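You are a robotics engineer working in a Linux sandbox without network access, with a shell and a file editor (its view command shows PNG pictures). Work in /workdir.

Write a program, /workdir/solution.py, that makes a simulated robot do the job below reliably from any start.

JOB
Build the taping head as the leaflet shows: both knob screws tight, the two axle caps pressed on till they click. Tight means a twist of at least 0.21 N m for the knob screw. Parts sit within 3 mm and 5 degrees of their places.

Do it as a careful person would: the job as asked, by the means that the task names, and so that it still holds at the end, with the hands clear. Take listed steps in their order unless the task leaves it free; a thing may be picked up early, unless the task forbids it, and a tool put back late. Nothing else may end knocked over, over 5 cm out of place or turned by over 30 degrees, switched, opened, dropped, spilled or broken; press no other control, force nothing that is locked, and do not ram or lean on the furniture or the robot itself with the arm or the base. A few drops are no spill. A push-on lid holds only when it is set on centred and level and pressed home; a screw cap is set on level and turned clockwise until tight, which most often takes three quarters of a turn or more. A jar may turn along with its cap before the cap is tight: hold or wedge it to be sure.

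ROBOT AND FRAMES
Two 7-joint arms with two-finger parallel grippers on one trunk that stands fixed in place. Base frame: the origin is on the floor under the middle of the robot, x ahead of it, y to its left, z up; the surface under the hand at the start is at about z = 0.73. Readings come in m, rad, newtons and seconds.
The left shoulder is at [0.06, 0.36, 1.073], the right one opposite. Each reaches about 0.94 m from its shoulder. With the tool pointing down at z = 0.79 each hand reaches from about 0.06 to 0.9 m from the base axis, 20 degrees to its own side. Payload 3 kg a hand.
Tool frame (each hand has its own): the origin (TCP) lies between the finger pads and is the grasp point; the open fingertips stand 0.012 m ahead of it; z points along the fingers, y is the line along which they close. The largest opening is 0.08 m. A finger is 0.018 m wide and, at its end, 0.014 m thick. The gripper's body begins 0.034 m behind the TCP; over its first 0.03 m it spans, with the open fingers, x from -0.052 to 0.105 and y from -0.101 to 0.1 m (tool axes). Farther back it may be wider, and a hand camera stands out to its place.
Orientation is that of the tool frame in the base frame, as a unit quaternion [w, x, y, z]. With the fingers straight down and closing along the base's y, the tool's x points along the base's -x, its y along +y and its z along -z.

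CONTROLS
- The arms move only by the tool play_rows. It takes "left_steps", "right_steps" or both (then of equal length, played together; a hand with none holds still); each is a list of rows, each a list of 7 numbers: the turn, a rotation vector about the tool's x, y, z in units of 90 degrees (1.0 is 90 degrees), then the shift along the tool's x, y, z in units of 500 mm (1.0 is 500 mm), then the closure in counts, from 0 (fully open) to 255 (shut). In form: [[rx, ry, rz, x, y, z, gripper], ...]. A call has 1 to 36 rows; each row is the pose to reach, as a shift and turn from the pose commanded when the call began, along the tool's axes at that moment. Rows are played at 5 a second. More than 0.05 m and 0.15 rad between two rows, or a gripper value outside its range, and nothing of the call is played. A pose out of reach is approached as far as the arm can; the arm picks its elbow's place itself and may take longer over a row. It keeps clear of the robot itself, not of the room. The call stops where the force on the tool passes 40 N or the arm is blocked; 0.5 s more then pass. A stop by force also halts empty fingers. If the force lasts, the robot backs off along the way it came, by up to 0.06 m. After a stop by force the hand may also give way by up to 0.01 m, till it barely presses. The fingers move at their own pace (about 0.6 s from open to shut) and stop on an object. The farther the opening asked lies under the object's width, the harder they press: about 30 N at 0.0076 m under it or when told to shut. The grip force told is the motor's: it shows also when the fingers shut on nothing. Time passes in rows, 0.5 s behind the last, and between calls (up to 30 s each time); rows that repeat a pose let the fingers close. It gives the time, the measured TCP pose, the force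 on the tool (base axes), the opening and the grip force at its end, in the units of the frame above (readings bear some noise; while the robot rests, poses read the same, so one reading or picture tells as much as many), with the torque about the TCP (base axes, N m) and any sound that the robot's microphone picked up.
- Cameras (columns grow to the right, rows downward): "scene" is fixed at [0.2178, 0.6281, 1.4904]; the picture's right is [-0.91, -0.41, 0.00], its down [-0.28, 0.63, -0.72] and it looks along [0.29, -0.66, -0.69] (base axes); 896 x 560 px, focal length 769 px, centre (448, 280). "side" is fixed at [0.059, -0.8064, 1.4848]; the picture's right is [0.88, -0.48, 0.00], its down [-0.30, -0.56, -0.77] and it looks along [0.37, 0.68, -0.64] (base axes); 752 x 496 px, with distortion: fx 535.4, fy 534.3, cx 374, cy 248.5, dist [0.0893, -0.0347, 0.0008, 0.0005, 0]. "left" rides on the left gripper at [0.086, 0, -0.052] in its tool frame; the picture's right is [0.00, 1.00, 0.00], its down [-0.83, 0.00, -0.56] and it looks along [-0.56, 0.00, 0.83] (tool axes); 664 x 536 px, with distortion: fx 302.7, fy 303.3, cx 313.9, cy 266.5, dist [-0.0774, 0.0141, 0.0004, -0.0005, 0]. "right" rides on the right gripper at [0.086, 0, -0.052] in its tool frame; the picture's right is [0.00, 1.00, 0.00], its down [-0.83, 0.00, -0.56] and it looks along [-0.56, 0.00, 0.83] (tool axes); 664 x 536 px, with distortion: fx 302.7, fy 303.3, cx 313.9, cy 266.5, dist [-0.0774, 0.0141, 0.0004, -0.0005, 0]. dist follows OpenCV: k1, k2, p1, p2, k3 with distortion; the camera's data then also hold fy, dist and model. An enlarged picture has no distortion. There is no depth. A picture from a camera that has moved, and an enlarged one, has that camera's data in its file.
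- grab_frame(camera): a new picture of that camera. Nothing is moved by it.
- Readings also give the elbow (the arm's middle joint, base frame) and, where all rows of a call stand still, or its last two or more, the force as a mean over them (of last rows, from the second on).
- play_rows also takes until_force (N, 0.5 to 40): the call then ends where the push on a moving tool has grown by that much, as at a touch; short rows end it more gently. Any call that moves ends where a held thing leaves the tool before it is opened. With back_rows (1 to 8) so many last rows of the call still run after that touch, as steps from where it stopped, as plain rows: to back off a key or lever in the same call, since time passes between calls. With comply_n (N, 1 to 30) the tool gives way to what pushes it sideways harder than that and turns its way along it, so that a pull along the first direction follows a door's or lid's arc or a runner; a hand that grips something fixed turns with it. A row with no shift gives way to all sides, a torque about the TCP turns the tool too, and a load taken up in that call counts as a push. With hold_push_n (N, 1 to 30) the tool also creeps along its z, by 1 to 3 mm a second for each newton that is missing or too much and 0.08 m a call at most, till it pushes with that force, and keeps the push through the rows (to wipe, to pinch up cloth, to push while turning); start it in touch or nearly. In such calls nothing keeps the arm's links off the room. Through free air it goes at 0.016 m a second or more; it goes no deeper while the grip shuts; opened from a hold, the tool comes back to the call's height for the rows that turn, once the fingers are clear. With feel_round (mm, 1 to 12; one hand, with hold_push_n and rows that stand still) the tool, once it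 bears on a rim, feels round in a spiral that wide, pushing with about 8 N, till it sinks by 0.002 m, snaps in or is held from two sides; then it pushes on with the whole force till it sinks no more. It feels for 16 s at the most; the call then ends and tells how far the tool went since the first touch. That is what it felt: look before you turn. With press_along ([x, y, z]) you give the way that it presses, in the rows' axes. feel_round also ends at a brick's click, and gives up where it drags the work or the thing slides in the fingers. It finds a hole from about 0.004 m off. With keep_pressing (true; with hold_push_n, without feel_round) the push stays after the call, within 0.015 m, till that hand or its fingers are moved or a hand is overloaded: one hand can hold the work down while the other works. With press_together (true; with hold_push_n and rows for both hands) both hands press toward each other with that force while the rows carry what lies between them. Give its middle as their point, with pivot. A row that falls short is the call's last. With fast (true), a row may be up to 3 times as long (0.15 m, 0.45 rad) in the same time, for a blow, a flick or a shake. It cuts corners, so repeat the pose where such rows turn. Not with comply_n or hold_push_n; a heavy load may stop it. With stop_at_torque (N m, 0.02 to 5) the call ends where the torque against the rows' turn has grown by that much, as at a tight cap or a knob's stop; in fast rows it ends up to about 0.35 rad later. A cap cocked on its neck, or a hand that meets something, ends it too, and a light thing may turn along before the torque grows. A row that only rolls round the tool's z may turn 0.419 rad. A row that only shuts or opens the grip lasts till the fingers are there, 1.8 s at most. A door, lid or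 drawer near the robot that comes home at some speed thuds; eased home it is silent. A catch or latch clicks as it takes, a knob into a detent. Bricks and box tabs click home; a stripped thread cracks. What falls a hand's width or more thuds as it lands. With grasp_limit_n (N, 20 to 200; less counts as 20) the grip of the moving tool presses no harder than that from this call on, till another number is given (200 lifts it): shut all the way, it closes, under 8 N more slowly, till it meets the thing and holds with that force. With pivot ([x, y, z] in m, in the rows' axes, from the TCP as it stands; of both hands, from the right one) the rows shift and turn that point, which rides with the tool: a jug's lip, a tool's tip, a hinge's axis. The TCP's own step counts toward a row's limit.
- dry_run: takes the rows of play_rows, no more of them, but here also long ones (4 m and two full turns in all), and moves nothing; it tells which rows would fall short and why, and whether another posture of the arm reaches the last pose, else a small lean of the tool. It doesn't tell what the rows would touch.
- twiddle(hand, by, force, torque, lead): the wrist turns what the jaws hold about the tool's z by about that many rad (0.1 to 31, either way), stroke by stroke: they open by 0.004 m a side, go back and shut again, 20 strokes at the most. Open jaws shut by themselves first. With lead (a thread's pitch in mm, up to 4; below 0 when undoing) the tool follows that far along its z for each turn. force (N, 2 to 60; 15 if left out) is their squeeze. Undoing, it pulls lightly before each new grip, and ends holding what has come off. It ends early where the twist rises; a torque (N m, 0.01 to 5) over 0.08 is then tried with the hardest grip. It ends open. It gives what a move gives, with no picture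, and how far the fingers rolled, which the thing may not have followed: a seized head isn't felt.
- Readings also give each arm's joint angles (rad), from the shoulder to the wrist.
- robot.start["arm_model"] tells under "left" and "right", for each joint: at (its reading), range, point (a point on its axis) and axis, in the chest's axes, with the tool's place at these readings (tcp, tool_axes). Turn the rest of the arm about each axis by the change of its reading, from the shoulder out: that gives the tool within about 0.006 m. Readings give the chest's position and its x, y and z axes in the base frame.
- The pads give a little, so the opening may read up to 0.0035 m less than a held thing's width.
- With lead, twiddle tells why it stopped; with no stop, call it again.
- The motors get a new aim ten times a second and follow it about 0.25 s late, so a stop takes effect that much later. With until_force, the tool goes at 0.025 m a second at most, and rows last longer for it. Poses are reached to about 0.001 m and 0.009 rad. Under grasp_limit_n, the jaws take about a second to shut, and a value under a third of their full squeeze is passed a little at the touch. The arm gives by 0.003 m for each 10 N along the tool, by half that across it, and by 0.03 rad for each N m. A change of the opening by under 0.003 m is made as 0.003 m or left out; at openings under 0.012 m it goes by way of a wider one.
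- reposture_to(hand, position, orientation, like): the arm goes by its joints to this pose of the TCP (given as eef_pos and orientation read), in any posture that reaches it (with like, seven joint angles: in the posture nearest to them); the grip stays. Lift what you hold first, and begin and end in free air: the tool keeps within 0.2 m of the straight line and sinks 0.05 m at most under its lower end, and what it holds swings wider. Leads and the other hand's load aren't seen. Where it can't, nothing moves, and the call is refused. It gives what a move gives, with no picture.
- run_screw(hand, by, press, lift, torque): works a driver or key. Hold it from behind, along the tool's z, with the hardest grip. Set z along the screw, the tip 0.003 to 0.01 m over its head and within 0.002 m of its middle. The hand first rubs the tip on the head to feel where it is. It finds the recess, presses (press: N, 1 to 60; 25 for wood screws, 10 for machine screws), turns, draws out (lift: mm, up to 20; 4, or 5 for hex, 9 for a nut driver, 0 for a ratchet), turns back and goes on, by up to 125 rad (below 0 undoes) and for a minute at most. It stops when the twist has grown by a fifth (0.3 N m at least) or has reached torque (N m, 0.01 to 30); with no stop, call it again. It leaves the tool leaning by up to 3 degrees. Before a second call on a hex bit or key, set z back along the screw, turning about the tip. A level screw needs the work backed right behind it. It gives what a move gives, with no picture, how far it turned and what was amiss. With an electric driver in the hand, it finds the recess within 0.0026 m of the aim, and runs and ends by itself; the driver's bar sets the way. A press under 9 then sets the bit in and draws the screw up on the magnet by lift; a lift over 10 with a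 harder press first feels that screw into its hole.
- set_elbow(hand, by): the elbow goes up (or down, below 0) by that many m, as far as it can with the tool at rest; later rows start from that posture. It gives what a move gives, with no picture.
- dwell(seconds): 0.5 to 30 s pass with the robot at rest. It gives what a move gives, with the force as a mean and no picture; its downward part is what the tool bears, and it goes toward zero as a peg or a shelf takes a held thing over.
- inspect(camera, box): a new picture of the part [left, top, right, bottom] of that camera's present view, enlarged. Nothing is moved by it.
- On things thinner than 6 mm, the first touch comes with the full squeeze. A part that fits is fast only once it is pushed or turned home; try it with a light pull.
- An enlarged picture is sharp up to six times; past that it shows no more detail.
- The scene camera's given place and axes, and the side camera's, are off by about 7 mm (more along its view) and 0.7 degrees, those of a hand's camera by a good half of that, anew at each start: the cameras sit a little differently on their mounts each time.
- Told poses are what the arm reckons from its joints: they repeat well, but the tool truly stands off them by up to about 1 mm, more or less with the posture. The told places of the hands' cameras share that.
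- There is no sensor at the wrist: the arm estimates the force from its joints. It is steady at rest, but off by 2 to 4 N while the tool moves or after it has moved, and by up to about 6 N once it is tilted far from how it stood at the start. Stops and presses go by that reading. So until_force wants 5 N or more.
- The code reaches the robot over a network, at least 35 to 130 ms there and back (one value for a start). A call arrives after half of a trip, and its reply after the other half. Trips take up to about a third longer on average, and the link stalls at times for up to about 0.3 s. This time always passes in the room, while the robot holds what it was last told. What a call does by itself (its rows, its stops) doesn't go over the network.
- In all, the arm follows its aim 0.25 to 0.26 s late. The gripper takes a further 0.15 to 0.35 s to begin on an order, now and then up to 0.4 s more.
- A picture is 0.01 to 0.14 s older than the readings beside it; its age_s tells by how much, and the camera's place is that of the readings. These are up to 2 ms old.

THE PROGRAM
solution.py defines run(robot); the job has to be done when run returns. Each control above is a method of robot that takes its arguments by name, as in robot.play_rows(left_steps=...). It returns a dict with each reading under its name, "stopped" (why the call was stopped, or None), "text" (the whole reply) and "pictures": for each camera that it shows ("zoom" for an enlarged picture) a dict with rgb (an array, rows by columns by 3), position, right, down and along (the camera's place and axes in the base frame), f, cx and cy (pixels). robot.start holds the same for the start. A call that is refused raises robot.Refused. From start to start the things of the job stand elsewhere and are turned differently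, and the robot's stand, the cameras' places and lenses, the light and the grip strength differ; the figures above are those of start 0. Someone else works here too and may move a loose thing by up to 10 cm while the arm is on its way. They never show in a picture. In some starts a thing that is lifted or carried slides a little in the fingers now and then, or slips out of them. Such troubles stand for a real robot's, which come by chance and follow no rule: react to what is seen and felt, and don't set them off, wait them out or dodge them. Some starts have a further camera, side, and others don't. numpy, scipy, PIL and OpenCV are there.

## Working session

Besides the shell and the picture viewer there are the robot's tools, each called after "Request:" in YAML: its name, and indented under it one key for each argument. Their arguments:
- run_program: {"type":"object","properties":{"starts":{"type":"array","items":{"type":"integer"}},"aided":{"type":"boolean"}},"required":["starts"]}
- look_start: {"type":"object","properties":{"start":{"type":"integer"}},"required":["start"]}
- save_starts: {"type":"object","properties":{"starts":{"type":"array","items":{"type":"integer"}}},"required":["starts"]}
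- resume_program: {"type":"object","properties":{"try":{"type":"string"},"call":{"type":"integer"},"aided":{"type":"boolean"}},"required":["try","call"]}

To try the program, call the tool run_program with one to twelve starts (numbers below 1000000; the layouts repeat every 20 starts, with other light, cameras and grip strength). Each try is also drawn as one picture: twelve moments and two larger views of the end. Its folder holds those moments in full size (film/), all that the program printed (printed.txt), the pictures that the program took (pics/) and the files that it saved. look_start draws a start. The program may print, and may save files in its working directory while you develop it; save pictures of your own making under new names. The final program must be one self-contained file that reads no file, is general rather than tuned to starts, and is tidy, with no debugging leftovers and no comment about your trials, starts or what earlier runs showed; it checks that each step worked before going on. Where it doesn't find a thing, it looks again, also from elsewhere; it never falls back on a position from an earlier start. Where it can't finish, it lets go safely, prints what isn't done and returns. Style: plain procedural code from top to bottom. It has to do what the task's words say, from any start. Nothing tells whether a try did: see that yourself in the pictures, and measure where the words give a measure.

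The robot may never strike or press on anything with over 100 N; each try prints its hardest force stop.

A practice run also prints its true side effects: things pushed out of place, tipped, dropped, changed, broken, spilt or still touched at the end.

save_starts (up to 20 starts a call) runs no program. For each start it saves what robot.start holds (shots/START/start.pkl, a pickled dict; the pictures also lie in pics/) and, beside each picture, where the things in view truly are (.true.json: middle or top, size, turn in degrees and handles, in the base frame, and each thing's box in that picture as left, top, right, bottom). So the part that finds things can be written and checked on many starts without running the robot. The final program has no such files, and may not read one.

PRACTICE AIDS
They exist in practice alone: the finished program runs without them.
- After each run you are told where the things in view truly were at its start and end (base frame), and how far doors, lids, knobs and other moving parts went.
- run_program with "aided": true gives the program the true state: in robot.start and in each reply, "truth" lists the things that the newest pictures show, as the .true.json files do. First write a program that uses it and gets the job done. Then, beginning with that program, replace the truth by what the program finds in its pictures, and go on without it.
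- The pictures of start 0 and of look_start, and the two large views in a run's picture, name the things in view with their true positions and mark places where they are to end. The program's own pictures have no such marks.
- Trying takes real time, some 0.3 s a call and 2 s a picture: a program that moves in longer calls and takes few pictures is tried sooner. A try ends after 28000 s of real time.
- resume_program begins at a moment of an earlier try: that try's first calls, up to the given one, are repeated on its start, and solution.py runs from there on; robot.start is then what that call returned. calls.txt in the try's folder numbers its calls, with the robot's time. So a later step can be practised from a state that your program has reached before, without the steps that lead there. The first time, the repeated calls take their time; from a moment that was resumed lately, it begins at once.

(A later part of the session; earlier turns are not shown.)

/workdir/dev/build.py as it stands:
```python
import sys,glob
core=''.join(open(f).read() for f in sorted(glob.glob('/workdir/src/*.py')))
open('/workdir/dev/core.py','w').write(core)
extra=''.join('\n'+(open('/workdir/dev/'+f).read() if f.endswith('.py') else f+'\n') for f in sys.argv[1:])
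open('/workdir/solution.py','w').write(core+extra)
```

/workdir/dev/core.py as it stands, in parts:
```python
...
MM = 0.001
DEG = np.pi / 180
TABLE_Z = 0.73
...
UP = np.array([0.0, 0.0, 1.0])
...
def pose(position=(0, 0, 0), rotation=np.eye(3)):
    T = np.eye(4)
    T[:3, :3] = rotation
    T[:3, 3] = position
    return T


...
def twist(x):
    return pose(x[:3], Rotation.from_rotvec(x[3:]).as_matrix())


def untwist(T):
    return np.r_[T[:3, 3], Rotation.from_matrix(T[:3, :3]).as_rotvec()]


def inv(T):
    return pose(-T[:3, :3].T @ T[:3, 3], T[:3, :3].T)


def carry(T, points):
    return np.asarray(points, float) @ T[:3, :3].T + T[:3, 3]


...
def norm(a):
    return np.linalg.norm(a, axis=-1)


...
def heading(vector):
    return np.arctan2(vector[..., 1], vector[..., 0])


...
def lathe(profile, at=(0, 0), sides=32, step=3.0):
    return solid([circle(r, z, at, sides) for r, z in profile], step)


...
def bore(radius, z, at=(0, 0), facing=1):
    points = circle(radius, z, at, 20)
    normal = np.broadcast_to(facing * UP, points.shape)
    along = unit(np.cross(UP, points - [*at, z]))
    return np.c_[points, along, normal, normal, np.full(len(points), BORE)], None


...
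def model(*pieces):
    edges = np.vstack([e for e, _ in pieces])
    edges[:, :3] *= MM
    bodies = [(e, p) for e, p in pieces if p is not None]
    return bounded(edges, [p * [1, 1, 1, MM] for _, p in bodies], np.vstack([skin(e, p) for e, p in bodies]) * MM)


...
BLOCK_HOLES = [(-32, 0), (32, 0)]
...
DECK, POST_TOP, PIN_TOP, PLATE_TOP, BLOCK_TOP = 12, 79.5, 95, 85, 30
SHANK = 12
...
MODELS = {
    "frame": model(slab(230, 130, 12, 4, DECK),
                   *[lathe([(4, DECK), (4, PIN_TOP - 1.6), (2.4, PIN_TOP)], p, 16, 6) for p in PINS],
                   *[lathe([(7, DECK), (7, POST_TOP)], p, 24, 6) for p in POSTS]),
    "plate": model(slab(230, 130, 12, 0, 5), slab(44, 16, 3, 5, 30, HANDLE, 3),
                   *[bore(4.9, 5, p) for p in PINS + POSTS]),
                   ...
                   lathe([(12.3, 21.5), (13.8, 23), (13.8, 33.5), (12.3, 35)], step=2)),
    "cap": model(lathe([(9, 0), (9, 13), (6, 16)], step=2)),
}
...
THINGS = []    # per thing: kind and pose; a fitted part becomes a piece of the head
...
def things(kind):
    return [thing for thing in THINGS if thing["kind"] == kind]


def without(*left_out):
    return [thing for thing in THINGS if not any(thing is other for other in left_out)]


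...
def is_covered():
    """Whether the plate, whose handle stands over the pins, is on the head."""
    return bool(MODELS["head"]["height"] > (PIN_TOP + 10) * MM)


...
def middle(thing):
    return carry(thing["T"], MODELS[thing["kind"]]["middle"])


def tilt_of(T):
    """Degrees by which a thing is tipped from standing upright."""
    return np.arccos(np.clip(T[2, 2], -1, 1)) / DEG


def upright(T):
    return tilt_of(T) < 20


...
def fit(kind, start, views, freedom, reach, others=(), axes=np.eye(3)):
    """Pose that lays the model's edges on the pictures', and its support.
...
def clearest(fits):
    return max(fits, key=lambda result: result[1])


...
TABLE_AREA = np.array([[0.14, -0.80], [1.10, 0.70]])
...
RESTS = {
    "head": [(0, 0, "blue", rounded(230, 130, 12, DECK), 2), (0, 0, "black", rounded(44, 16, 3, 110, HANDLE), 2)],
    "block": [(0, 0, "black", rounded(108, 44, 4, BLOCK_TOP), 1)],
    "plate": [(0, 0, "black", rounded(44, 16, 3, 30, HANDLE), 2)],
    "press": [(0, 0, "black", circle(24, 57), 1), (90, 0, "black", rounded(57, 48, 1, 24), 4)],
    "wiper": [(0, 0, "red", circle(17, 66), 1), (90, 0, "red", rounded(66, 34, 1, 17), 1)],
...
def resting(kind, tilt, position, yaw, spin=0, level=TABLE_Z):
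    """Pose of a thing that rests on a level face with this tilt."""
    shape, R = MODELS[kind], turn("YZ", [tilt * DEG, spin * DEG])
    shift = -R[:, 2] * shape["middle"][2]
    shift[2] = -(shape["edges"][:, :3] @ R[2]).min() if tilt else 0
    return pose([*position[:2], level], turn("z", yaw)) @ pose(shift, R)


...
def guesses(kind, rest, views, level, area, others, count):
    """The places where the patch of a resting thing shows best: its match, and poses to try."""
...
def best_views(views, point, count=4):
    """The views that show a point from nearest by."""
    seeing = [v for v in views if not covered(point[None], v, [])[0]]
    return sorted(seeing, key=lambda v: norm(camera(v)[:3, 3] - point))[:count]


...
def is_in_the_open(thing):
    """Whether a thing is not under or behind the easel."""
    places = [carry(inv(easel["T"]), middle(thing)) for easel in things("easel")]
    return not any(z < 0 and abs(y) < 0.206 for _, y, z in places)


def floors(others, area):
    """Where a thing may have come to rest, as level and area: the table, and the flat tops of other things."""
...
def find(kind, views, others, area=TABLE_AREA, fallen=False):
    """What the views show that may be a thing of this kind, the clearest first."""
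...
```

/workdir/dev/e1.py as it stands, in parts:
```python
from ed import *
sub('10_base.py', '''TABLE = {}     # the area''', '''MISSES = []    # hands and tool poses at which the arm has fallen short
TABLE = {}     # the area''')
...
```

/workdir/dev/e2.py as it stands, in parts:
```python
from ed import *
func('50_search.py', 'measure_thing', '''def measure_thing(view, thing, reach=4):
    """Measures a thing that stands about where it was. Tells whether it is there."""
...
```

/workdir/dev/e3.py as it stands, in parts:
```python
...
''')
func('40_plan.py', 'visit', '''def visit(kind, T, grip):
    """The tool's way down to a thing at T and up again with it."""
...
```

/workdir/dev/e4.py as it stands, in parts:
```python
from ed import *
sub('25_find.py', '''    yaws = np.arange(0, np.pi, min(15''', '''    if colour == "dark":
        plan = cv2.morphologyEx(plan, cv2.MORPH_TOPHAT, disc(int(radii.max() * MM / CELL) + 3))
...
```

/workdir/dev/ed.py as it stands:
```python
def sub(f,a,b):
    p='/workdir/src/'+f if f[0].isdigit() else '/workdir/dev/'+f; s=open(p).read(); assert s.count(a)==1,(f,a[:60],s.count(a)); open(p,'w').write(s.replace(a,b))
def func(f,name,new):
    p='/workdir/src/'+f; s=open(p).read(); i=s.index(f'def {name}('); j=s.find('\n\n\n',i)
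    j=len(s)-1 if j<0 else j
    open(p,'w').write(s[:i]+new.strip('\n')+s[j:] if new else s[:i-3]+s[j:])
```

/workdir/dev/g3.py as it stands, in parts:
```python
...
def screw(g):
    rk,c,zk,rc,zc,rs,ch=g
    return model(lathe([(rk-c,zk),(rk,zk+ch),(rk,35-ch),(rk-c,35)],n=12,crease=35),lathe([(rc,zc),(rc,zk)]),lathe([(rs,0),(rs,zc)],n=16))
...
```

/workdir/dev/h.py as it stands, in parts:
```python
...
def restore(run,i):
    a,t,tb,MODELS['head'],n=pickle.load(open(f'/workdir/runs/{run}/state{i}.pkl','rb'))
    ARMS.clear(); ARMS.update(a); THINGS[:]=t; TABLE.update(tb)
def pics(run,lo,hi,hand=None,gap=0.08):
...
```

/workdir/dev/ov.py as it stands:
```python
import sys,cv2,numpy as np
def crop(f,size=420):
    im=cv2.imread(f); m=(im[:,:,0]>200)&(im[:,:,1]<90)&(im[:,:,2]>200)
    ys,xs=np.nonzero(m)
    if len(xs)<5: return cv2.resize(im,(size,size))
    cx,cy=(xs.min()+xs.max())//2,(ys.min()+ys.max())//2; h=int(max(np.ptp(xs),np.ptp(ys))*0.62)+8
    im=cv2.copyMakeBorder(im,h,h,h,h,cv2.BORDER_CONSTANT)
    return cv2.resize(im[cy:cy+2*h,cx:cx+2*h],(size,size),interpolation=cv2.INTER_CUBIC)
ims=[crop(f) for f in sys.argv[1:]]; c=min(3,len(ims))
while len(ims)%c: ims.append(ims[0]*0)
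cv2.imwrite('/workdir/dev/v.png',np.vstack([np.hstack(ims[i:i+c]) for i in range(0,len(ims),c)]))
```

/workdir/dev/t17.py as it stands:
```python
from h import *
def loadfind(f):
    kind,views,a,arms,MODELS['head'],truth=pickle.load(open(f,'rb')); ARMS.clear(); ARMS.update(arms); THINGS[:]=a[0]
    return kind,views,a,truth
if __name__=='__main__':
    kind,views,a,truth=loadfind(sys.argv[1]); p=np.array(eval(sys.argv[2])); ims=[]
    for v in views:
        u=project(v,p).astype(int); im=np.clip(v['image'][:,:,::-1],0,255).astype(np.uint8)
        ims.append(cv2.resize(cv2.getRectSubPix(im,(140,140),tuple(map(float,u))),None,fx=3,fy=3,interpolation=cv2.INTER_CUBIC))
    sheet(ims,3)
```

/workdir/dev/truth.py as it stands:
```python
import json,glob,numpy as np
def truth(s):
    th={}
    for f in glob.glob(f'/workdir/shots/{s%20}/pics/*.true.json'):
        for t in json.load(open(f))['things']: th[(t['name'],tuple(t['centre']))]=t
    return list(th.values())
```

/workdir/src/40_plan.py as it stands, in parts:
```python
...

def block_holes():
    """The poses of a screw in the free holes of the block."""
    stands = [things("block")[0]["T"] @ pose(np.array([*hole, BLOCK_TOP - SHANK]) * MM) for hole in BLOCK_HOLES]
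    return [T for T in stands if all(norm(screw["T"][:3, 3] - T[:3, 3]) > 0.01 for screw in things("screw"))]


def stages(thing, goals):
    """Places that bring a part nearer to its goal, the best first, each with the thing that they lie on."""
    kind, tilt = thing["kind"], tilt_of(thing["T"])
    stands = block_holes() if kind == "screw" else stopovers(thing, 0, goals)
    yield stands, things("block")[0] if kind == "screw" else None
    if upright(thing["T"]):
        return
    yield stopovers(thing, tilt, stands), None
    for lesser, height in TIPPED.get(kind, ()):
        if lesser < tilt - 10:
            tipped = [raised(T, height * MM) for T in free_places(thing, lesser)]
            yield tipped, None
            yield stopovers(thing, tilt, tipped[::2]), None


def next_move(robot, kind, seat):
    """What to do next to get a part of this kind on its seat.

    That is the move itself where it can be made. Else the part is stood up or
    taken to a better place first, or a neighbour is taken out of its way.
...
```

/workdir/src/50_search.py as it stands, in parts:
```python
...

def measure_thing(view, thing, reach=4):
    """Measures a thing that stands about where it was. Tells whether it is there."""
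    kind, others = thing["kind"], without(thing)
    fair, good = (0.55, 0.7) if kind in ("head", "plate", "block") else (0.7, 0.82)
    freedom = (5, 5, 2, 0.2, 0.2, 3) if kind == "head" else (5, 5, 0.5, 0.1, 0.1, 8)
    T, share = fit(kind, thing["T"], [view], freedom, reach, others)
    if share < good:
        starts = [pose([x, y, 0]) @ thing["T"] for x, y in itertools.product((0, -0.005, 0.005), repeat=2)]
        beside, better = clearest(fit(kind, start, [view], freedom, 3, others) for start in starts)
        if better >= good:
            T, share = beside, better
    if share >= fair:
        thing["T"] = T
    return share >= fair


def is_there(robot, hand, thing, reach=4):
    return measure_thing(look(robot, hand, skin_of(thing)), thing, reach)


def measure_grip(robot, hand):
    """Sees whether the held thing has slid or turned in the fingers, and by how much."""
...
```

```bash
cd /workdir/dev && python build.py >/dev/null && cat > t22.py <<'E'
from t17 import *
import core
KINDS = {'head frame':'head','spacer sleeve':'sleeve','guide roller':'guide','wiper roller':'wiper','press roller':'press','flanged bush':'bush','tape chute':'chute','cover plate':'plate','knob screw':'screw','axle cap':'cap'}
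_fit=core.fit; Z=[1]
def fit2(kind,start,views,freedom,*a):
    freedom=list(freedom); freedom[2]=Z[0]; return _fit(kind,start,views,freedom,*a)
core.fit=fit2
seen=set()
for f in sorted(glob.glob('/workdir/runs/0[12]*/find*.pkl')):
    try: kind,views,a,truth=loadfind(f)
    except Exception as e: continue
    if len(a)<3 or np.ptp(a[1][:,0])>0.5 or kind in ('head','block'): continue
    key=(f.split('/')[3],kind,tuple(a[1][0].round(2)))
    if key in seen: continue
    seen.add(key); out=[]
    for Z[0] in (1,0.15):
        r=find(kind,views,*a)
        out.append(' '.join(f"t{tilt_of(t['T']):.0f}:{t['share']:.2f}/{t['score']:.2f}" for t in r[:3]))
    tr=[t['tilt'] for t in truth if KINDS[t['name']] in kind and r and norm(np.array(t['centre'])-middle(r[0]))<0.02]
    print(f[14:-4],kind,tr,'|',out[0],'|',out[1])
E
time python t22.py
```

```text
017_start41/find205 guide [90] | t90:0.83/1.62 t0:0.95/1.23 t0:0.66/1.01 | t90:0.83/1.63 t0:0.95/1.23 t0:0.66/1.01
017_start41/find405 sleeve [90] | t90:0.68/1.37 | t90:0.68/1.37
017_start41/find648 cap [90] | t90:0.81/1.65 t180:0.64/1.48 t0:0.49/1.33 | t90:0.82/1.66 t180:0.62/1.46 t0:0.46/1.30
018_start50/find420 plate [0] | t0:0.95/1.63 | t0:0.95/1.63
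018_start51/find278 chute [0] | t0:0.82/1.48 | t0:0.82/1.47
018_start51/find359 sleeve [0] | t0:0.69/1.24 | t0:0.67/1.22
018_start52/find120 press [0] | t0:0.88/1.59 t90:0.35/0.98 | t0:0.88/1.60 t90:0.33/0.97
018_start52/find368 sleeve [90] | t90:0.52/1.23 t90:0.50/0.71 | t90:0.54/1.24
018_start52/find496 sleeve [0] | t0:0.73/1.24 | t0:0.73/1.24
018_start55/find401 plate [0] | t0:0.92/1.65 | t0:0.91/1.64
018_start55/find86 lower bush [0] | t0:0.80/1.71 t119:0.47/1.12 t180:0.41/1.07 | t0:0.81/1.72 t119:0.47/1.12 t180:0.42/1.08
018_start56/find143 upper bush [118] | t62:0.85/1.59 t0:0.53/1.27 t180:0.42/1.18 | t62:0.85/1.58 t0:0.49/1.23 t180:0.41/1.17
018_start56/find195 upper bush [180] | t0:0.85/1.76 t180:0.44/1.34 t0:0.53/1.22 | t0:0.83/1.75 t180:0.41/1.32 t61:0.38/1.01
018_start56/find384 sleeve [90] | t90:0.53/1.24 | t90:0.53/1.23
020_start63/find174 guide [90] | t90:0.86/1.60 t0:0.55/0.84 t0:0.46/0.83 | t90:0.85/1.60 t0:0.43/0.80 t0:0.52/0.80
020_start63/find422 sleeve [0] | t0:0.75/1.32 | t0:0.75/1.33
020_start66/find235 guide [90] | t90:0.71/1.37 t0:0.97/1.29 t0:0.62/0.91 | t90:0.70/1.36 t0:0.97/1.29 t0:0.54/0.83
020_start66/find313 guide [0] | t0:0.81/1.22 | t0:0.81/1.21
020_start67/find228 guide [0] | t0:0.85/1.37 t0:0.61/0.92 t0:0.41/0.75 | t0:0.85/1.37 t0:0.57/0.88 t0:0.40/0.71
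020_start67/find394 sleeve [0] | t0:0.69/1.20 t90:0.48/0.74 | t0:0.66/1.17 t90:0.45/0.71
020_start70/find108 press [0] | t0:0.83/1.57 t0:0.35/0.98 t90:0.30/0.87 | t0:0.82/1.56 t0:0.31/0.94 t90:0.31/0.88
020_start80/find369 plate [0] | t0:0.89/1.60 t0:0.31/0.81 | t0:0.89/1.60
022_start82/find123 lower bush [0] | t0:0.78/1.70 t119:0.47/1.15 t180:0.43/1.10 | t0:0.79/1.70 t118:0.42/1.09 t180:0.41/1.08
022_start82/find184 press [90] | t90:0.83/1.41 t0:0.52/0.78 | t90:0.83/1.40 t0:0.54/0.80
022_start82/find265 upper bush [0] | t180:0.84/1.67 t62:0.48/1.16 t0:0.46/1.10 | t180:0.85/1.67 t62:0.49/1.17 t0:0.43/1.08
022_start84/find148 press [90] | t90:0.87/1.47 | t90:0.87/1.46
022_start84/find389 chute [90] | t90:0.84/1.69 t90:0.66/1.51 t90:0.62/1.23 | t90:0.84/1.69 t90:0.63/1.48 t90:0.68/1.29
022_start84/find408 chute [90] | t90:0.76/1.61 t90:0.60/1.45 t90:0.57/1.19 | t90:0.75/1.60 t90:0.56/1.41 t90:0.54/1.15
022_start84/find522 chute [90] | t90:0.77/1.61 t90:0.58/1.43 t90:0.58/1.19 | t90:0.77/1.62 t90:0.56/1.41 t90:0.56/1.17
022_start84/find89 lower bush [0] | t0:0.74/1.63 t119:0.41/1.08 t180:0.40/1.06 | t0:0.73/1.62 t119:0.41/1.08 t180:0.42/1.08
022_start85/find101 lower bush [118] | t118:0.83/1.59 t180:0.48/1.14 t0:0.36/1.04 | t118:0.79/1.55 t180:0.46/1.12 t0:0.36/1.04
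022_start85/find155 lower bush [118] | t118:0.84/1.61 t180:0.53/1.23 t0:0.40/1.10 | t118:0.80/1.58 t180:0.53/1.23 t0:0.38/1.09
022_start85/find215 lower bush [0] | t0:0.68/1.59 t119:0.39/1.10 t180:0.34/1.02 | t0:0.67/1.58 t119:0.38/1.09 t180:0.36/1.03
022_start85/find273 press [90] | t90:0.92/1.56 | t90:0.92/1.56
022_start85/find488 wiper [90] | t90:0.88/1.70 | t90:0.89/1.70 t0:0.33/0.70
022_start85/find515 wiper [90] | t90:0.93/1.73 | t90:0.93/1.74
022_start85/find575 chute [90] | t90:0.84/1.38 t0:0.38/0.75 t90:0.33/0.71 | t90:0.84/1.38 t0:0.38/0.76 t90:0.33/0.70
022_start85/find771 screw [0] | t65:0.40/1.12 t90:0.34/0.88 | t65:0.40/1.12 t90:0.31/0.85
022_start86/find120 lower bush [0] | t0:0.80/1.67 t119:0.52/1.12 t180:0.43/1.06 | t0:0.79/1.66 t180:0.43/1.06 t119:0.46/1.06
022_start86/find173 lower bush [0] | t0:0.76/1.64 t119:0.44/1.11 t180:0.39/1.05 | t0:0.75/1.63 t119:0.40/1.07 t180:0.38/1.04
022_start86/find230 press [90] | t90:0.85/1.43 t90:0.33/1.02 | t90:0.85/1.44 t90:0.33/1.03
022_start86/find416 wiper [0] | t0:0.87/1.57 t90:0.36/0.89 | t0:0.87/1.57 t90:0.35/0.89
022_start86/find476 chute [90] | t90:0.83/1.70 t90:0.60/1.47 | t90:0.84/1.71 t90:0.55/1.42
022_start86/find536 sleeve [0] | t0:0.86/1.41 t90:0.48/0.79 t90:0.38/0.74 | t0:0.82/1.38 t90:0.47/0.77 t90:0.39/0.75
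022_start86/find745 cap [90] | t90:0.73/1.57 t180:0.51/1.35 t0:0.41/1.25 | t90:0.74/1.58 t180:0.49/1.33 t0:0.38/1.21
022_start87/find145 press [0] | t0:0.91/1.56 | t0:0.90/1.55
022_start87/find178 press [90] | t90:0.85/1.43 t90:0.83/1.41 | t90:0.86/1.43
022_start87/find260 sleeve [0] | t0:0.72/1.28 | t0:0.70/1.25
022_start87/find338 guide [90] | t90:0.80/1.51 t0:0.57/0.85 t0:0.37/0.75 | t90:0.80/1.51 t0:0.54/0.82 t0:0.37/0.74
022_start87/find418 guide [90] | t90:0.80/1.53 t0:0.44/0.74 | t90:0.81/1.54 t0:0.43/0.73
022_start87/find526 chute [90] | t90:0.77/1.56 t90:0.55/1.35 | t90:0.76/1.56 t90:0.52/1.31
022_start87/find546 chute [90] | t90:0.85/1.71 t90:0.59/1.45 | t90:0.85/1.71 t90:0.55/1.41
022_start87/find88 lower bush [0] | t0:0.76/1.67 t119:0.48/1.14 t180:0.43/1.08 | t0:0.76/1.67 t119:0.43/1.09 t180:0.40/1.06
022_start89/find143 upper bush [118] | t62:0.81/1.53 t0:0.43/1.03 t180:0.35/0.98 | t62:0.81/1.53 t0:0.42/1.02 t180:0.33/0.96
022_start89/find196 upper bush [180] | t0:0.89/1.81 t62:0.42/1.01 | t0:0.89/1.81 t61:0.36/0.95
022_start89/find337 wiper [90] | t90:0.94/1.78 t0:0.62/1.03 | t90:0.93/1.77 t0:0.61/1.01
022_start89/find424 sleeve [0] | t0:0.67/1.25 t0:0.49/1.07 t0:0.60/0.85 | t0:0.67/1.24 t0:0.46/1.04 t0:0.50/0.80
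022_start89/find513 plate [0] | t0:0.92/1.64 | t0:0.92/1.64
022_start89/find573 screw [65] | t65:0.80/1.57 t90:0.41/1.17 t180:0.37/1.13 | t65:0.80/1.57 t90:0.41/1.16 t180:0.36/1.12
022_start89/find730 cap [0] | t180:0.93/1.76 t0:0.77/1.60 t90:0.64/1.46 | t0:0.77/1.60 t180:0.65/1.48 t90:0.64/1.46
022_start93/find148 upper bush [118] | t61:0.82/1.55 t0:0.50/1.15 t180:0.42/1.10 | t61:0.83/1.55 t0:0.48/1.13 t180:0.43/1.11
022_start93/find327 wiper [0] | t0:0.87/1.62 | t0:0.88/1.62
022_start93/find358 wiper [90] | t90:0.96/1.82 | t90:0.95/1.80
022_start93/find529 plate [0] | t0:0.94/1.64 t0:0.46/0.79 | t0:0.94/1.64 t0:0.43/0.76
022_start93/find592 screw [180] | t180:0.79/1.32 t66:0.56/1.01 t90:0.45/0.91 | t180:0.80/1.33 t66:0.51/0.96 t90:0.46/0.93
022_start93/find684 screw [90] | t90:0.77/1.41 t65:0.44/1.07 t180:0.37/0.95 | t90:0.78/1.43 t66:0.43/1.06 t180:0.37/0.96
022_start99/find169 upper bush [118] | t61:0.82/1.55 t0:0.50/1.14 t180:0.40/1.06 | t61:0.82/1.55 t0:0.48/1.12 t180:0.34/1.00
022_start99/find356 wiper [90] | t90:0.94/1.78 | t90:0.94/1.78
022_start99/find441 chute [0] | t0:0.93/1.64 t90:0.38/1.03 | t0:0.93/1.63 t90:0.38/1.03
022_start99/find524 sleeve [0] | t0:0.61/1.17 | t0:0.62/1.18 t90:0.30/0.77
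022_start99/find589 plate [0] | t0:0.93/1.62 | t0:0.93/1.62
022_start99/find650 screw [65] | t65:0.80/1.56 t90:0.38/1.12 t180:0.35/1.08 | t65:0.80/1.56 t90:0.38/1.13 t180:0.34/1.08
real	3m44.187s
user	3m51.164s
sys	0m0.668s
```

```bash
cd /workdir && ls runs/022_start86/o07[45]*cap* runs/017_start41/o06[45]*cap* runs/022_start89/o073*cap*; python dev/ov.py $(ls runs/022_start86/o07[45]*cap* runs/017_start41/o06[56]*cap* runs/022_start89/o0733*cap* | head -9)
```

```text
runs/017_start41/o0651_cap.jpg
runs/022_start86/o0748_cap.jpg
runs/022_start86/o0755_cap.jpg
runs/022_start86/o0757_cap.jpg
runs/022_start89/o0733_cap.jpg
```

View /workdir/dev/v.png

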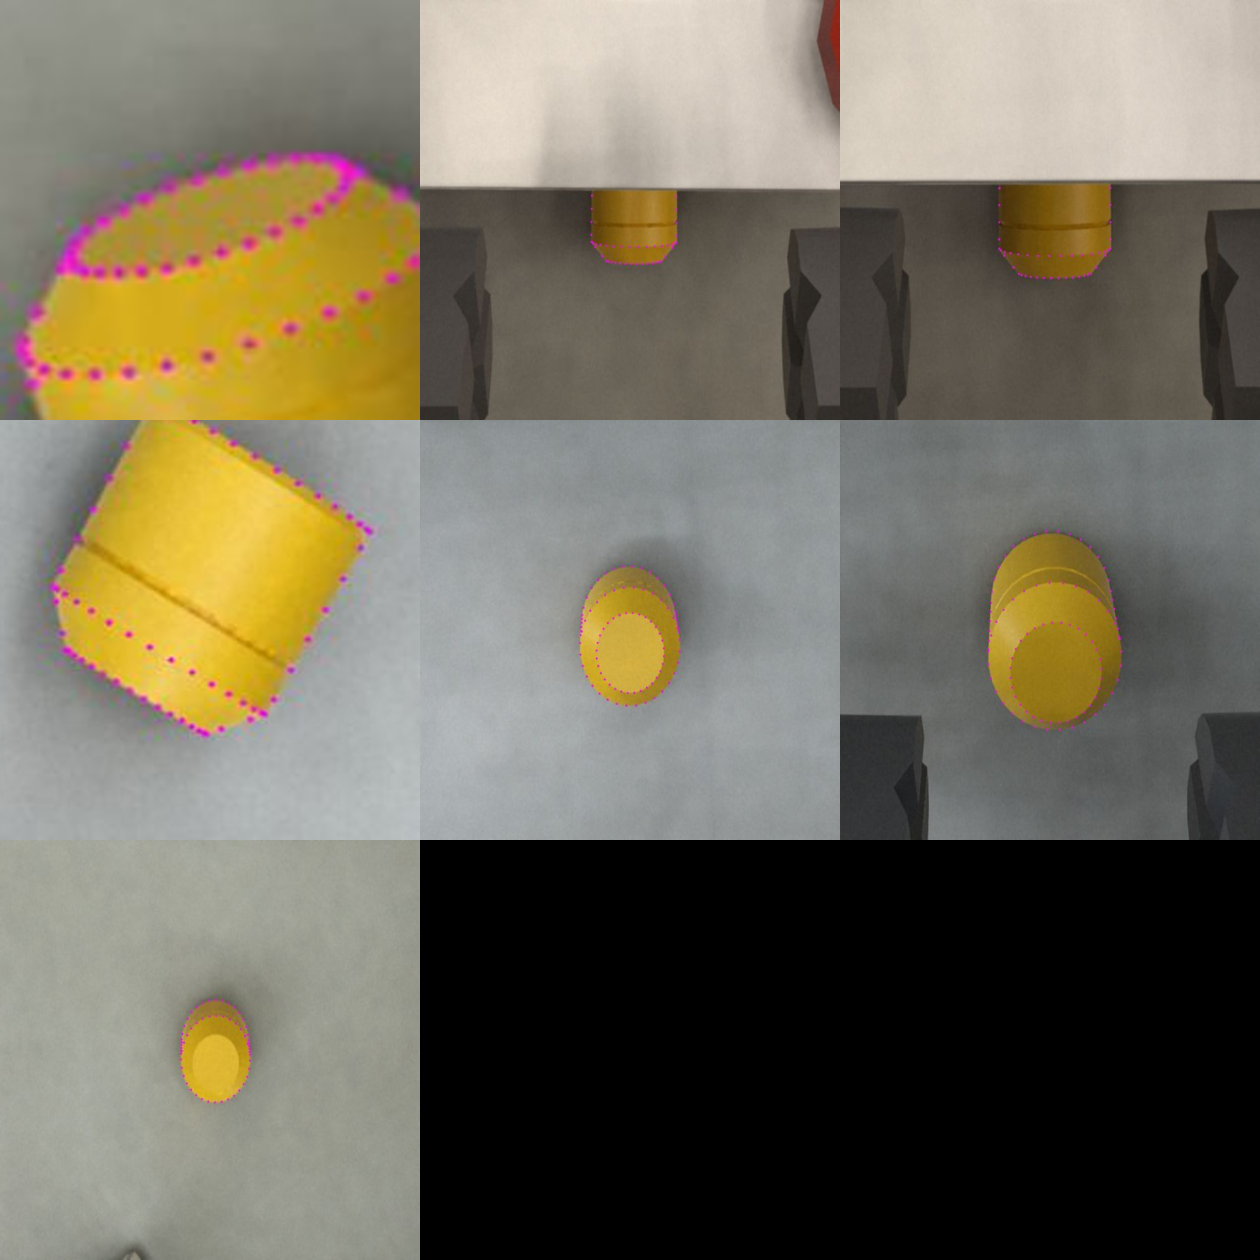

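```bash
cd /workdir && grep -l "find cap" runs/*/log.txt | xargs grep -h "find cap" | grep -v "t0', '\[.*t0'" | head -20; ls runs/022_start86/o07[6-9]*cap* runs/022_start86/o08*cap*; python dev/ov.py $(ls runs/022_start86/o07[6-9]*cap* runs/022_start86/o08*cap* | head -12)
```

```text
[88 117s]  find cap []
[88 118s]  find cap []
[648 1182s]  find cap ['[ 0.454 -0.134  0.739] 0.81/1.65 t90', '[ 0.454 -0.133  0.737] 0.64/1.48 t180', '[ 0.454 -0.133  0.739] 0.49/1.33 t0']
[730 1254s]   find cap ['[ 0.683 -0.285  0.735] 0.93/1.76 t180', '[ 0.683 -0.285  0.738] 0.77/1.60 t0', '[ 0.683 -0.286  0.739] 0.64/1.46 t90']
runs/022_start86/o0765_cap.jpg
runs/022_start86/o0768_cap.jpg
runs/022_start86/o0776_cap.jpg
runs/022_start86/o0783_cap.jpg
runs/022_start86/o0785_cap.jpg
runs/022_start86/o0793_cap.jpg
runs/022_start86/o0795_cap.jpg
runs/022_start86/o0800_cap.jpg
runs/022_start86/o0807_cap.jpg
runs/022_start86/o0809_cap.jpg
runs/022_start86/o0817_cap.jpg
runs/022_start86/o0820_cap.jpg
runs/022_start86/o0828_cap.jpg
runs/022_start86/o0837_cap.jpg
```

View /workdir/dev/v.png

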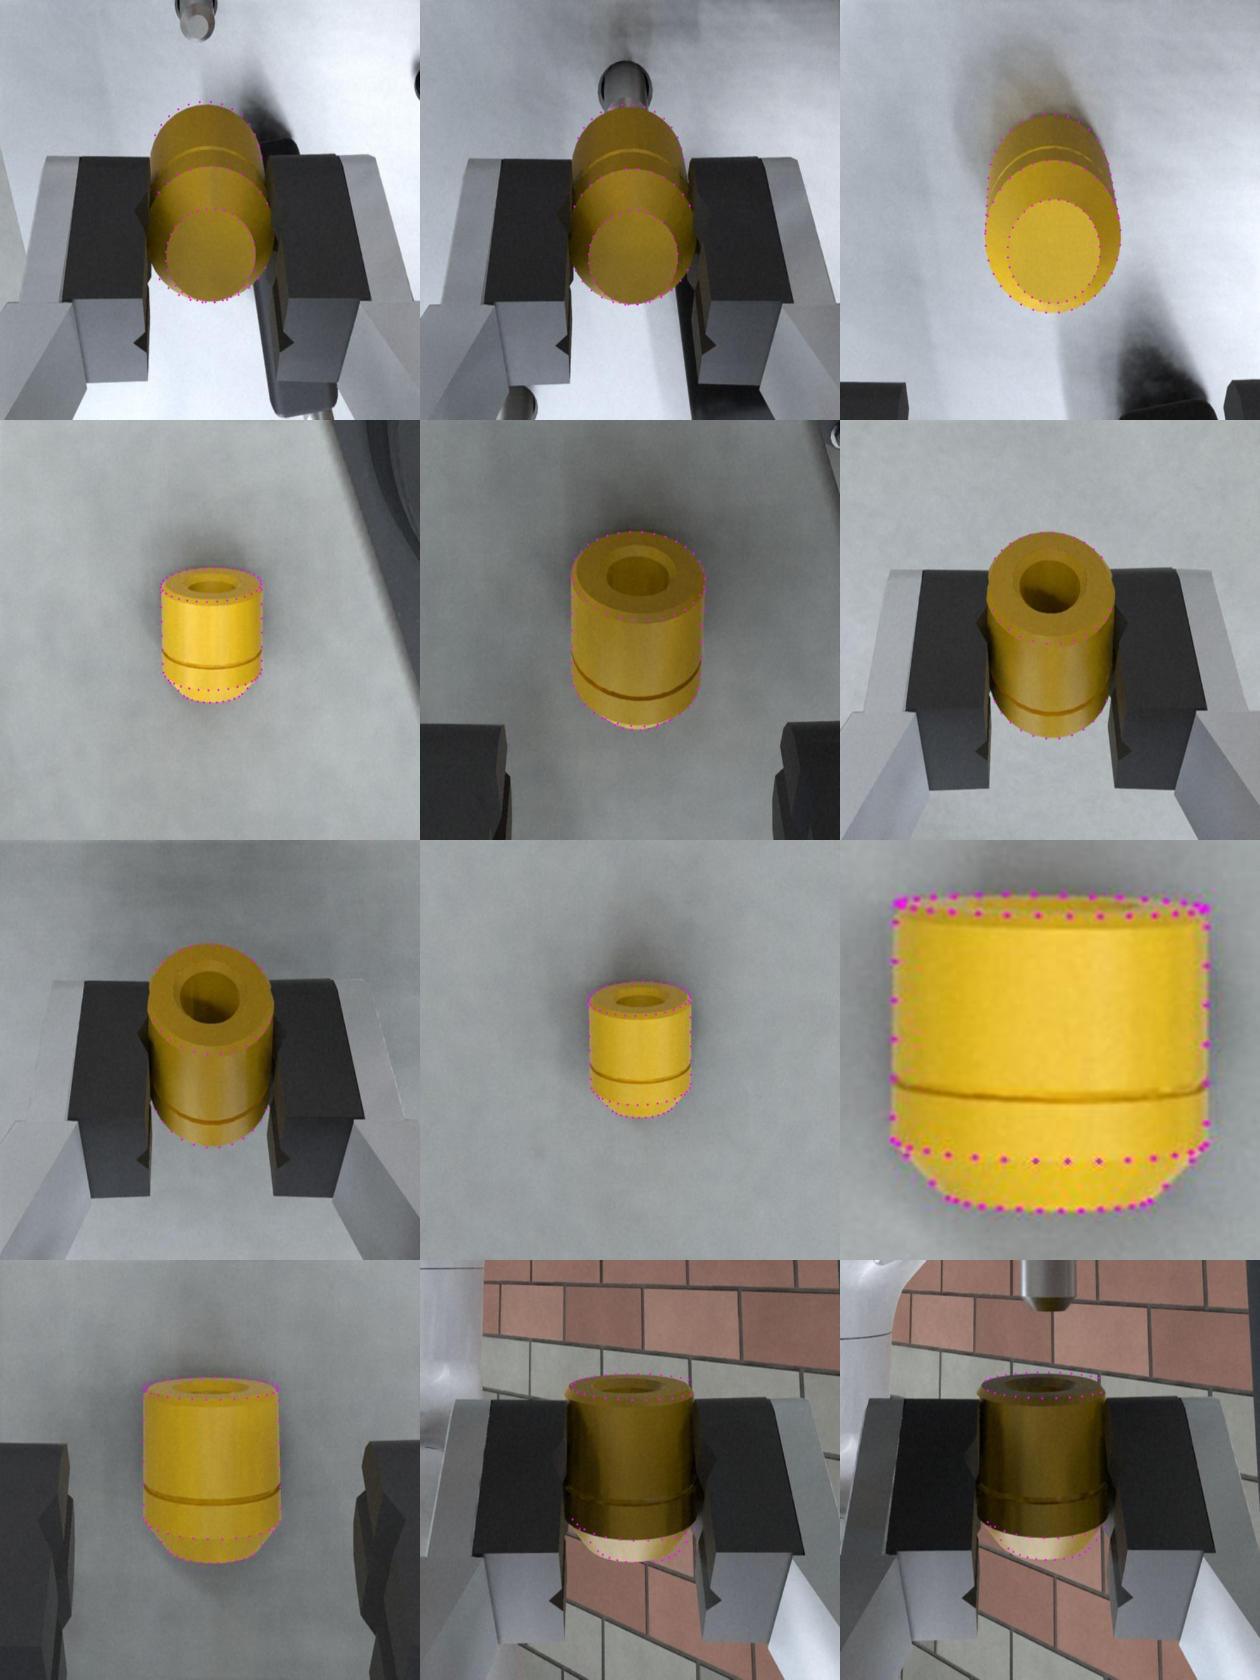

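```bash
cd /workdir/dev && python - <<'E'
from ed import *
sub('10_base.py','"cap": model(lathe([(9, 0), (9, 13), (6, 16)], step=2)),','"cap": model(lathe([(9, 0), (9, 13), (6, 16)], step=2), bore(4.3, 1, facing=-1)),')
func('25_find.py','find','''def block_holes():
    """The poses of a screw in the free holes of the block."""
    stands = [block["T"] @ pose(np.array([*hole, BLOCK_TOP - SHANK]) * MM)
              for block in things("block") for hole in BLOCK_HOLES]
    return [T for T in stands if all(norm(screw["T"][:3, 3] - T[:3, 3]) > 0.01 for screw in things("screw"))]


def find(kind, views, others, area=TABLE_AREA, fallen=False):
    """What the views show that may be a thing of this kind, the clearest first."""
    rests, places, patches = RESTS[kind][:1], [(TABLE_Z, area)], []
    if kind == "head":
        rests = [RESTS[kind][is_covered()]]
    elif fallen:
        rests, places = RESTS[kind], floors(others, area)
        patches = [(0.8, [T]) for T in block_holes() if kind == "screw"]
    for rest, (level, area) in itertools.product(rests, places):
        patches += guesses(kind, rest, views, level, area, others, 12 if level == TABLE_Z else 2)
    found = []
    for match, starts in patches:
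        near = best_views(views, carry(starts[0], MODELS[kind]["middle"]))
        T, share = clearest(fit(kind, start, near, (8, 8, 0.15, 0.1, 0.1, 20), 6, others) for start in starts)
        found.append({"kind": kind, "T": T, "share": share, "score": share + match})
    found = [thing for thing in found if thing["share"] > 0.3 and thing["score"] > 0.7 and is_in_the_open(thing)]
    return sorted(found, key=lambda thing: -thing["score"])
''')
func('40_plan.py','block_holes','')
func('50_search.py','measure_thing','''def measure_thing(view, thing, reach=4):
    """Measures a thing that stands about where it was. Tells whether it is there.

    The chute rocks when it lies on its curved side; it is noted as level, which the jaws will make it.
    """
    kind, others = thing["kind"], without(thing)
    fair, good = (0.55, 0.7) if kind in ("head", "plate", "block") else (0.7, 0.82)
    rocks = kind == "chute" and not upright(thing["T"])
    freedom = (5, 5, 2, 0.2, 0.2, 3) if kind == "head" else (5, 5, 0.5, *[4 if rocks else 0.1] * 2, 8)
    T, share = fit(kind, thing["T"], [view], freedom, reach, others)
    if share < good:
        starts = [pose([x, y, 0]) @ thing["T"] for x, y in itertools.product((0, -0.005, 0.005), repeat=2)]
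        beside, better = clearest(fit(kind, start, [view], freedom, 3, others) for start in starts)
        if better >= good:
            T, share = beside, better
    if rocks:
        T = resting(kind, 90, carry(T, MODELS[kind]["middle"] * UP), heading(T[:3, 2]), spin_of(thing), floor_of(thing))
    if share >= fair:
        thing["T"] = T
    return share >= fair
''')
E
cat > t23.py <<'E'
from h import *
import core
for run,ns,hand in (('022_start84',range(389,440),None),('022_start87',range(520,727),None),('022_start86',range(476,510),None),('022_start85',range(575,600),None)):
    print(run, sorted(os.path.basename(f) for f in glob.glob(f'/workdir/runs/{run}/o0*_chute.jpg'))[:14])
    print(os.popen(f'grep -m6 -E "> take .* chute" /workdir/runs/{run}/log.txt; ls /workdir/runs/{run}/pics | grep zoom | tail -5').read())
E
python t23.py
```

```text
022_start84 ['o0368_chute.jpg', 'o0370_chute.jpg', 'o0392_chute.jpg', 'o0399_chute.jpg', 'o0411_chute.jpg', 'o0418_chute.jpg', 'o0430_chute.jpg', 'o0437_chute.jpg', 'o0449_chute.jpg', 'o0456_chute.jpg', 'o0468_chute.jpg', 'o0475_chute.jpg', 'o0487_chute.jpg', 'o0494_chute.jpg']
[363 479s] > take  left chute@[ 0.453 -0.023  0.764] [-0.      0.0015  0.057 ]y-180t0.0
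[394 537s] > take  left chute@[0.485 0.01  0.74 ] [-0.     -0.0045  0.051 ]y-180t90.0
[413 563s] > take  left chute@[0.485 0.01  0.74 ] [ 0.     -0.0045  0.051 ]y0t90.0
[432 589s] > take  left chute@[0.485 0.01  0.74 ] [-0.     -0.0045  0.051 ]y-180t90.0
[451 617s] > take  left chute@[0.485 0.01  0.741] [ 0.     -0.0045  0.051 ]y0t90.0
[470 644s] > take  left chute@[0.485 0.01  0.74 ] [ 0.     -0.0045  0.051 ]y0t90.0
593_zoom.png
600_zoom.json
600_zoom.png
612_zoom.json
612_zoom.png

022_start87 ['o0506_chute.jpg', 'o0508_chute.jpg', 'o0529_chute.jpg', 'o0536_chute.jpg', 'o0549_chute.jpg', 'o0556_chute.jpg', 'o0569_chute.jpg', 'o0576_chute.jpg', 'o0589_chute.jpg', 'o0596_chute.jpg', 'o0598_chute.jpg', 'o0613_chute.jpg', 'o0620_chute.jpg', 'o0622_chute.jpg']
[501 661s] > take  left chute@[0.402 0.129 0.763] [-0.      0.0015  0.057 ]y-180t0.0
[531 702s] > take  left chute@[0.296 0.193 0.74 ] [-0.     -0.0047  0.0535]y-90t65.0
[551 736s] > take  left chute@[0.296 0.193 0.741] [-0.     -0.0047  0.0535]y-90t65.0
[571 770s] > take  left chute@[0.296 0.192 0.741] [-0.     -0.0047  0.0535]y-90t65.0
[591 803s] > take  left chute@[0.296 0.192 0.741] [-0.     -0.0047  0.0535]y-90t65.0
[615 842s] > take  left chute@[0.296 0.192 0.741] [-0.     -0.0047  0.0535]y-90t65.0
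763_zoom.png
765_zoom.json
765_zoom.png
780_zoom.json
780_zoom.png

022_start86 ['o0454_chute.jpg', 'o0456_chute.jpg', 'o0479_chute.jpg', 'o0489_chute.jpg', 'o0491_chute.jpg', 'o0500_chute.jpg', 'o0503_chute.jpg', 'o0512_chute.jpg']
[449 618s] > take  right chute@[0.32  0.128 0.763] [0.     0.0015 0.057 ]y-180t0.0
[483 678s] > take  right chute@[0.364 0.125 0.741] [ 0.     -0.0048  0.0552]y-270t45.0
887_zoom.png
895_zoom.json
895_zoom.png
896_zoom.json
896_zoom.png

022_start85 ['o0555_chute.jpg', 'o0557_chute.jpg', 'o0578_chute.jpg', 'o0585_chute.jpg', 'o0587_chute.jpg', 'o0595_chute.jpg', 'o0597_chute.jpg', 'o0602_chute.jpg', 'o0609_chute.jpg', 'o0611_chute.jpg', 'o0619_chute.jpg', 'o0622_chute.jpg', 'o0629_chute.jpg']
[550 799s] > take  left chute@[0.539 0.315 0.763] [-0.      0.0015  0.057 ]y-180t0.0
[580 851s] > take  left chute@[0.563 0.284 0.759] [-0.0049  0.0015  0.0544]y-180t55.0
[604 884s] > take  left chute@[0.5   0.434 0.763] [0.     0.0015 0.057 ]y-180t0.0
915_zoom.png
918_zoom.json
918_zoom.png
921_zoom.json
921_zoom.png
```

```bash
cd /workdir/dev && python - <<'E'
from ed import *
sub('50_search.py','''        T = resting(kind, 90, carry(T, MODELS[kind]["middle"] * UP), heading(T[:3, 2]), spin_of(thing), floor_of(thing))
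''','''        centre = pose(carry(T, MODELS[kind]["middle"]))
        T = centre @ twist(untwist(thing["T"] @ inv(T)) * [0, 0, 0, 1, 1, 0]) @ inv(centre) @ T
''')
E
python build.py >/dev/null; cat > t23.py <<'E'
from h import *
import core
_fit=core.fit
def fit2(kind,start,*a):
    T,s=_fit(kind,start,*a); LAST.append((round(s,2),(untwist(T@inv(start))[3:]/DEG).round(1))); return T,s
core.fit=fit2
for run,lo in (('022_start84',425),('022_start87',570)):
    restore(run,99); th=things('chute')[0]; T0=th['T']; print(run,middle(th),T0[2,:3])
    for v in pics(run,lo,900,'left',0.07):
        if v['K'][0,0]<400: continue
        th['T']=T0; LAST=[]
        ok=measure_thing(v,th,2)
        print(v['n'],ok,len(LAST),LAST[0],((middle(th)-carry(T0,MODELS['chute']['middle']))/MM).round(1),th['T'][2,:3])
restore('022_start89',99); th=things('cap')[0]
v=[v for v in pics('022_start89',760,800,'right') if v['K'][0,0]>400]
for x in v:
    LAST=[]; t=dict(th); THINGS[-1]=t; print(x['n'],measure_thing(x,t,5),LAST[:1])
for f in ('022_start85/find771','022_start89/find730','022_start86/find745','017_start41/find648'):
    from t17 import loadfind
    kind,views,a,truth=loadfind(f'/workdir/runs/{f}.pkl'); r=find(kind,views,*a)
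    print(f,' '.join(f"t{tilt_of(t['T']):.0f}:{t['share']:.2f}/{t['score']:.2f}" for t in r[:3]))
E
python t23.py
```

```text
022_start84 [0.485 0.01  0.74 ] [-0.001 -1.    -0.   ]
435 True 1 (np.float64(1.0), array([-0.5,  5.1, -0.2])) [-0.5 -0.2  0. ] [-0.001 -1.     0.   ]
442 True 1 (np.float64(1.0), array([-1. ,  5.7, -0.3])) [-0.3 -0.2 -0.1] [-0.001 -1.     0.   ]
454 True 1 (np.float64(1.0), array([-0.5,  5. , -0.3])) [-0.5 -0.1  0. ] [-0.001 -1.     0.   ]
462 True 1 (np.float64(1.0), array([-1. ,  5.7, -0.3])) [-0.1 -0.  -0.2] [-0.001 -1.     0.   ]
474 True 1 (np.float64(1.0), array([-0.5,  5.3, -0.3])) [-0.5 -0.2 -0. ] [-0.001 -1.     0.   ]
482 True 1 (np.float64(1.0), array([-1. ,  5.7, -0.3])) [-0.1 -0.1 -0.1] [-0.001 -1.     0.   ]
494 True 1 (np.float64(1.0), array([-0.5,  5.1, -0.2])) [-0.5 -0.1  0.1] [-0.001 -1.     0.   ]
501 True 1 (np.float64(1.0), array([-1. ,  5.7, -0.3])) [-0.2  0.1 -0. ] [-0.001 -1.     0.   ]
514 True 1 (np.float64(1.0), array([-0.5,  5.2, -0.3])) [-0.6 -0.3 -0.1] [-0.001 -1.     0.   ]
521 True 1 (np.float64(1.0), array([-1. ,  5.7, -0.3])) [-0.3 -0.1 -0.1] [-0.001 -1.     0.   ]
534 True 1 (np.float64(1.0), array([-0.4,  5.1, -0.2])) [-0.5 -0.1 -0.1] [-0.001 -1.     0.   ]
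541 True 1 (np.float64(1.0), array([-1. ,  5.7, -0.3])) [-0.2  0.  -0.1] [-0.001 -1.     0.   ]
553 True 1 (np.float64(1.0), array([-0.4,  5.2, -0.3])) [-0.9 -0.2 -0.1] [-0.001 -1.     0.   ]
561 True 1 (np.float64(1.0), array([-1. ,  5.7, -0.3])) [-0.2 -0.1 -0.1] [-0.001 -1.     0.   ]
573 True 1 (np.float64(1.0), array([-0.5,  5.1, -0.2])) [-0.6 -0.2 -0. ] [-0.001 -1.     0.   ]
580 True 1 (np.float64(1.0), array([-1.1,  5.7, -0.3])) [-0.3 -0.1 -0. ] [-0.001 -1.     0.   ]
593 True 1 (np.float64(1.0), array([-0.4,  5.1, -0.2])) [-0.6 -0.3 -0. ] [-0.001 -1.     0.   ]
600 True 1 (np.float64(1.0), array([-1. ,  5.7, -0.3])) [-0.5  0.1 -0.1] [-0.001 -1.     0.   ]
612 True 1 (np.float64(1.0), array([-0.4,  5.2, -0.2])) [-0.7 -0.1 -0.1] [-0.001 -1.     0.   ]
022_start87 [0.296 0.193 0.741] [-0.001 -1.    -0.   ]
577 True 1 (np.float64(1.0), array([-4.6,  3.1, -0.1])) [-0.  -0.4  0.1] [-0.001 -1.     0.   ]
584 True 1 (np.float64(1.0), array([-4.6,  2.9, -0. ])) [-0.6 -0.  -0.3] [-0.001 -1.    -0.   ]
598 True 1 (np.float64(1.0), array([-5.4,  3.8, -0.1])) [-0.2 -0.4  0.3] [-0.001 -1.     0.   ]
605 True 1 (np.float64(1.0), array([-4.6,  2.9, -0. ])) [-0.6 -0.2 -0.2] [-0.001 -1.    -0.   ]
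619 True 1 (np.float64(1.0), array([-5.1,  4.3, -0.3])) [-0.3 -0.6  0.2] [-0.001 -1.     0.   ]
626 True 1 (np.float64(1.0), array([-4.5,  2.9, -0. ])) [-0.8 -0.4 -0.2] [-0.001 -1.    -0.   ]
640 True 1 (np.float64(1.0), array([-4.4,  3.4, -0.2])) [ 0.1 -0.6  0.1] [-0.001 -1.     0.   ]
647 True 1 (np.float64(1.0), array([-4.6,  2.9, -0. ])) [-0.6 -0.2 -0.2] [-0.001 -1.    -0.   ]
649 True 1 (np.float64(0.99), array([-4.5,  3. , -0.1])) [-1.  -0.1  0.3] [-0.001 -1.     0.   ]
664 True 1 (np.float64(1.0), array([-4.9,  4.5, -0.4])) [-0.  -0.6  0.2] [-0.001 -1.     0.   ]
672 True 1 (np.float64(1.0), array([-4.6,  2.9, -0. ])) [-0.6 -0.3 -0.2] [-0.001 -1.    -0.   ]
674 True 1 (np.float64(0.99), array([-4.5,  3. , -0.1])) [-0.8 -0.1 -0. ] [-0.001 -1.     0.   ]
689 True 1 (np.float64(1.0), array([-5. ,  3.6, -0.2])) [-0.1 -0.4  0.3] [-0.001 -1.     0.   ]
696 True 1 (np.float64(0.99), array([-4.5,  2.9, -0. ])) [-0.9 -0.2 -0.1] [-0.001 -1.    -0.   ]
698 True 1 (np.float64(0.99), array([-4.5,  3. , -0. ])) [-1.   0.1  0.3] [-0.001 -1.    -0.   ]
714 True 1 (np.float64(1.0), array([-4.8,  3.4, -0.2])) [ 0.  -0.2  0.1] [-0.001 -1.     0.   ]
721 True 1 (np.float64(1.0), array([-4.6,  2.9, -0. ])) [-0.7 -0.3 -0.3] [-0.001 -1.    -0.   ]
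735 True 1 (np.float64(1.0), array([-4.9,  4.1, -0.3])) [-0.2 -0.4  0.3] [-0.001 -1.     0.   ]
742 True 1 (np.float64(1.0), array([-4.5,  2.9, -0. ])) [-0.7 -0.2 -0.1] [-0.001 -1.    -0.   ]
755 True 1 (np.float64(1.0), array([-5.1,  4.3, -0.3])) [-0.1 -0.2  0.1] [-0.001 -1.     0.   ]
763 True 1 (np.float64(1.0), array([-4.6,  2.9, -0. ])) [-0.7 -0.  -0.3] [-0.001 -1.    -0.   ]
765 True 1 (np.float64(1.0), array([-4.5,  3. , -0.1])) [-0.8 -0.   0.1] [-0.001 -1.     0.   ]
780 True 1 (np.float64(0.99), array([-5.2,  4.3, -0.3])) [-0.2 -0.1  0.3] [-0.001 -1.     0.   ]
765 False [(0.0, array([0., 0., 0.]))]
772 False [(0.0, array([0., 0., 0.]))]
774 False [(0.0, array([0., 0., 0.]))]
788 True [(np.float64(0.78), array([ 0. , -0. ,  0.5]))]
795 False [(0.0, array([0., 0., 0.]))]
797 False [(0.0, array([0., 0., 0.]))]
022_start85/find771 t0:0.66/1.46 t65:0.40/1.12 t90:0.31/0.85
022_start89/find730 t0:0.77/1.60 t180:0.60/1.43 t90:0.57/1.39
022_start86/find745 t90:0.74/1.58 t180:0.47/1.31 t0:0.38/1.21
017_start41/find648 t90:0.82/1.66 t180:0.52/1.36 t0:0.46/1.30
```

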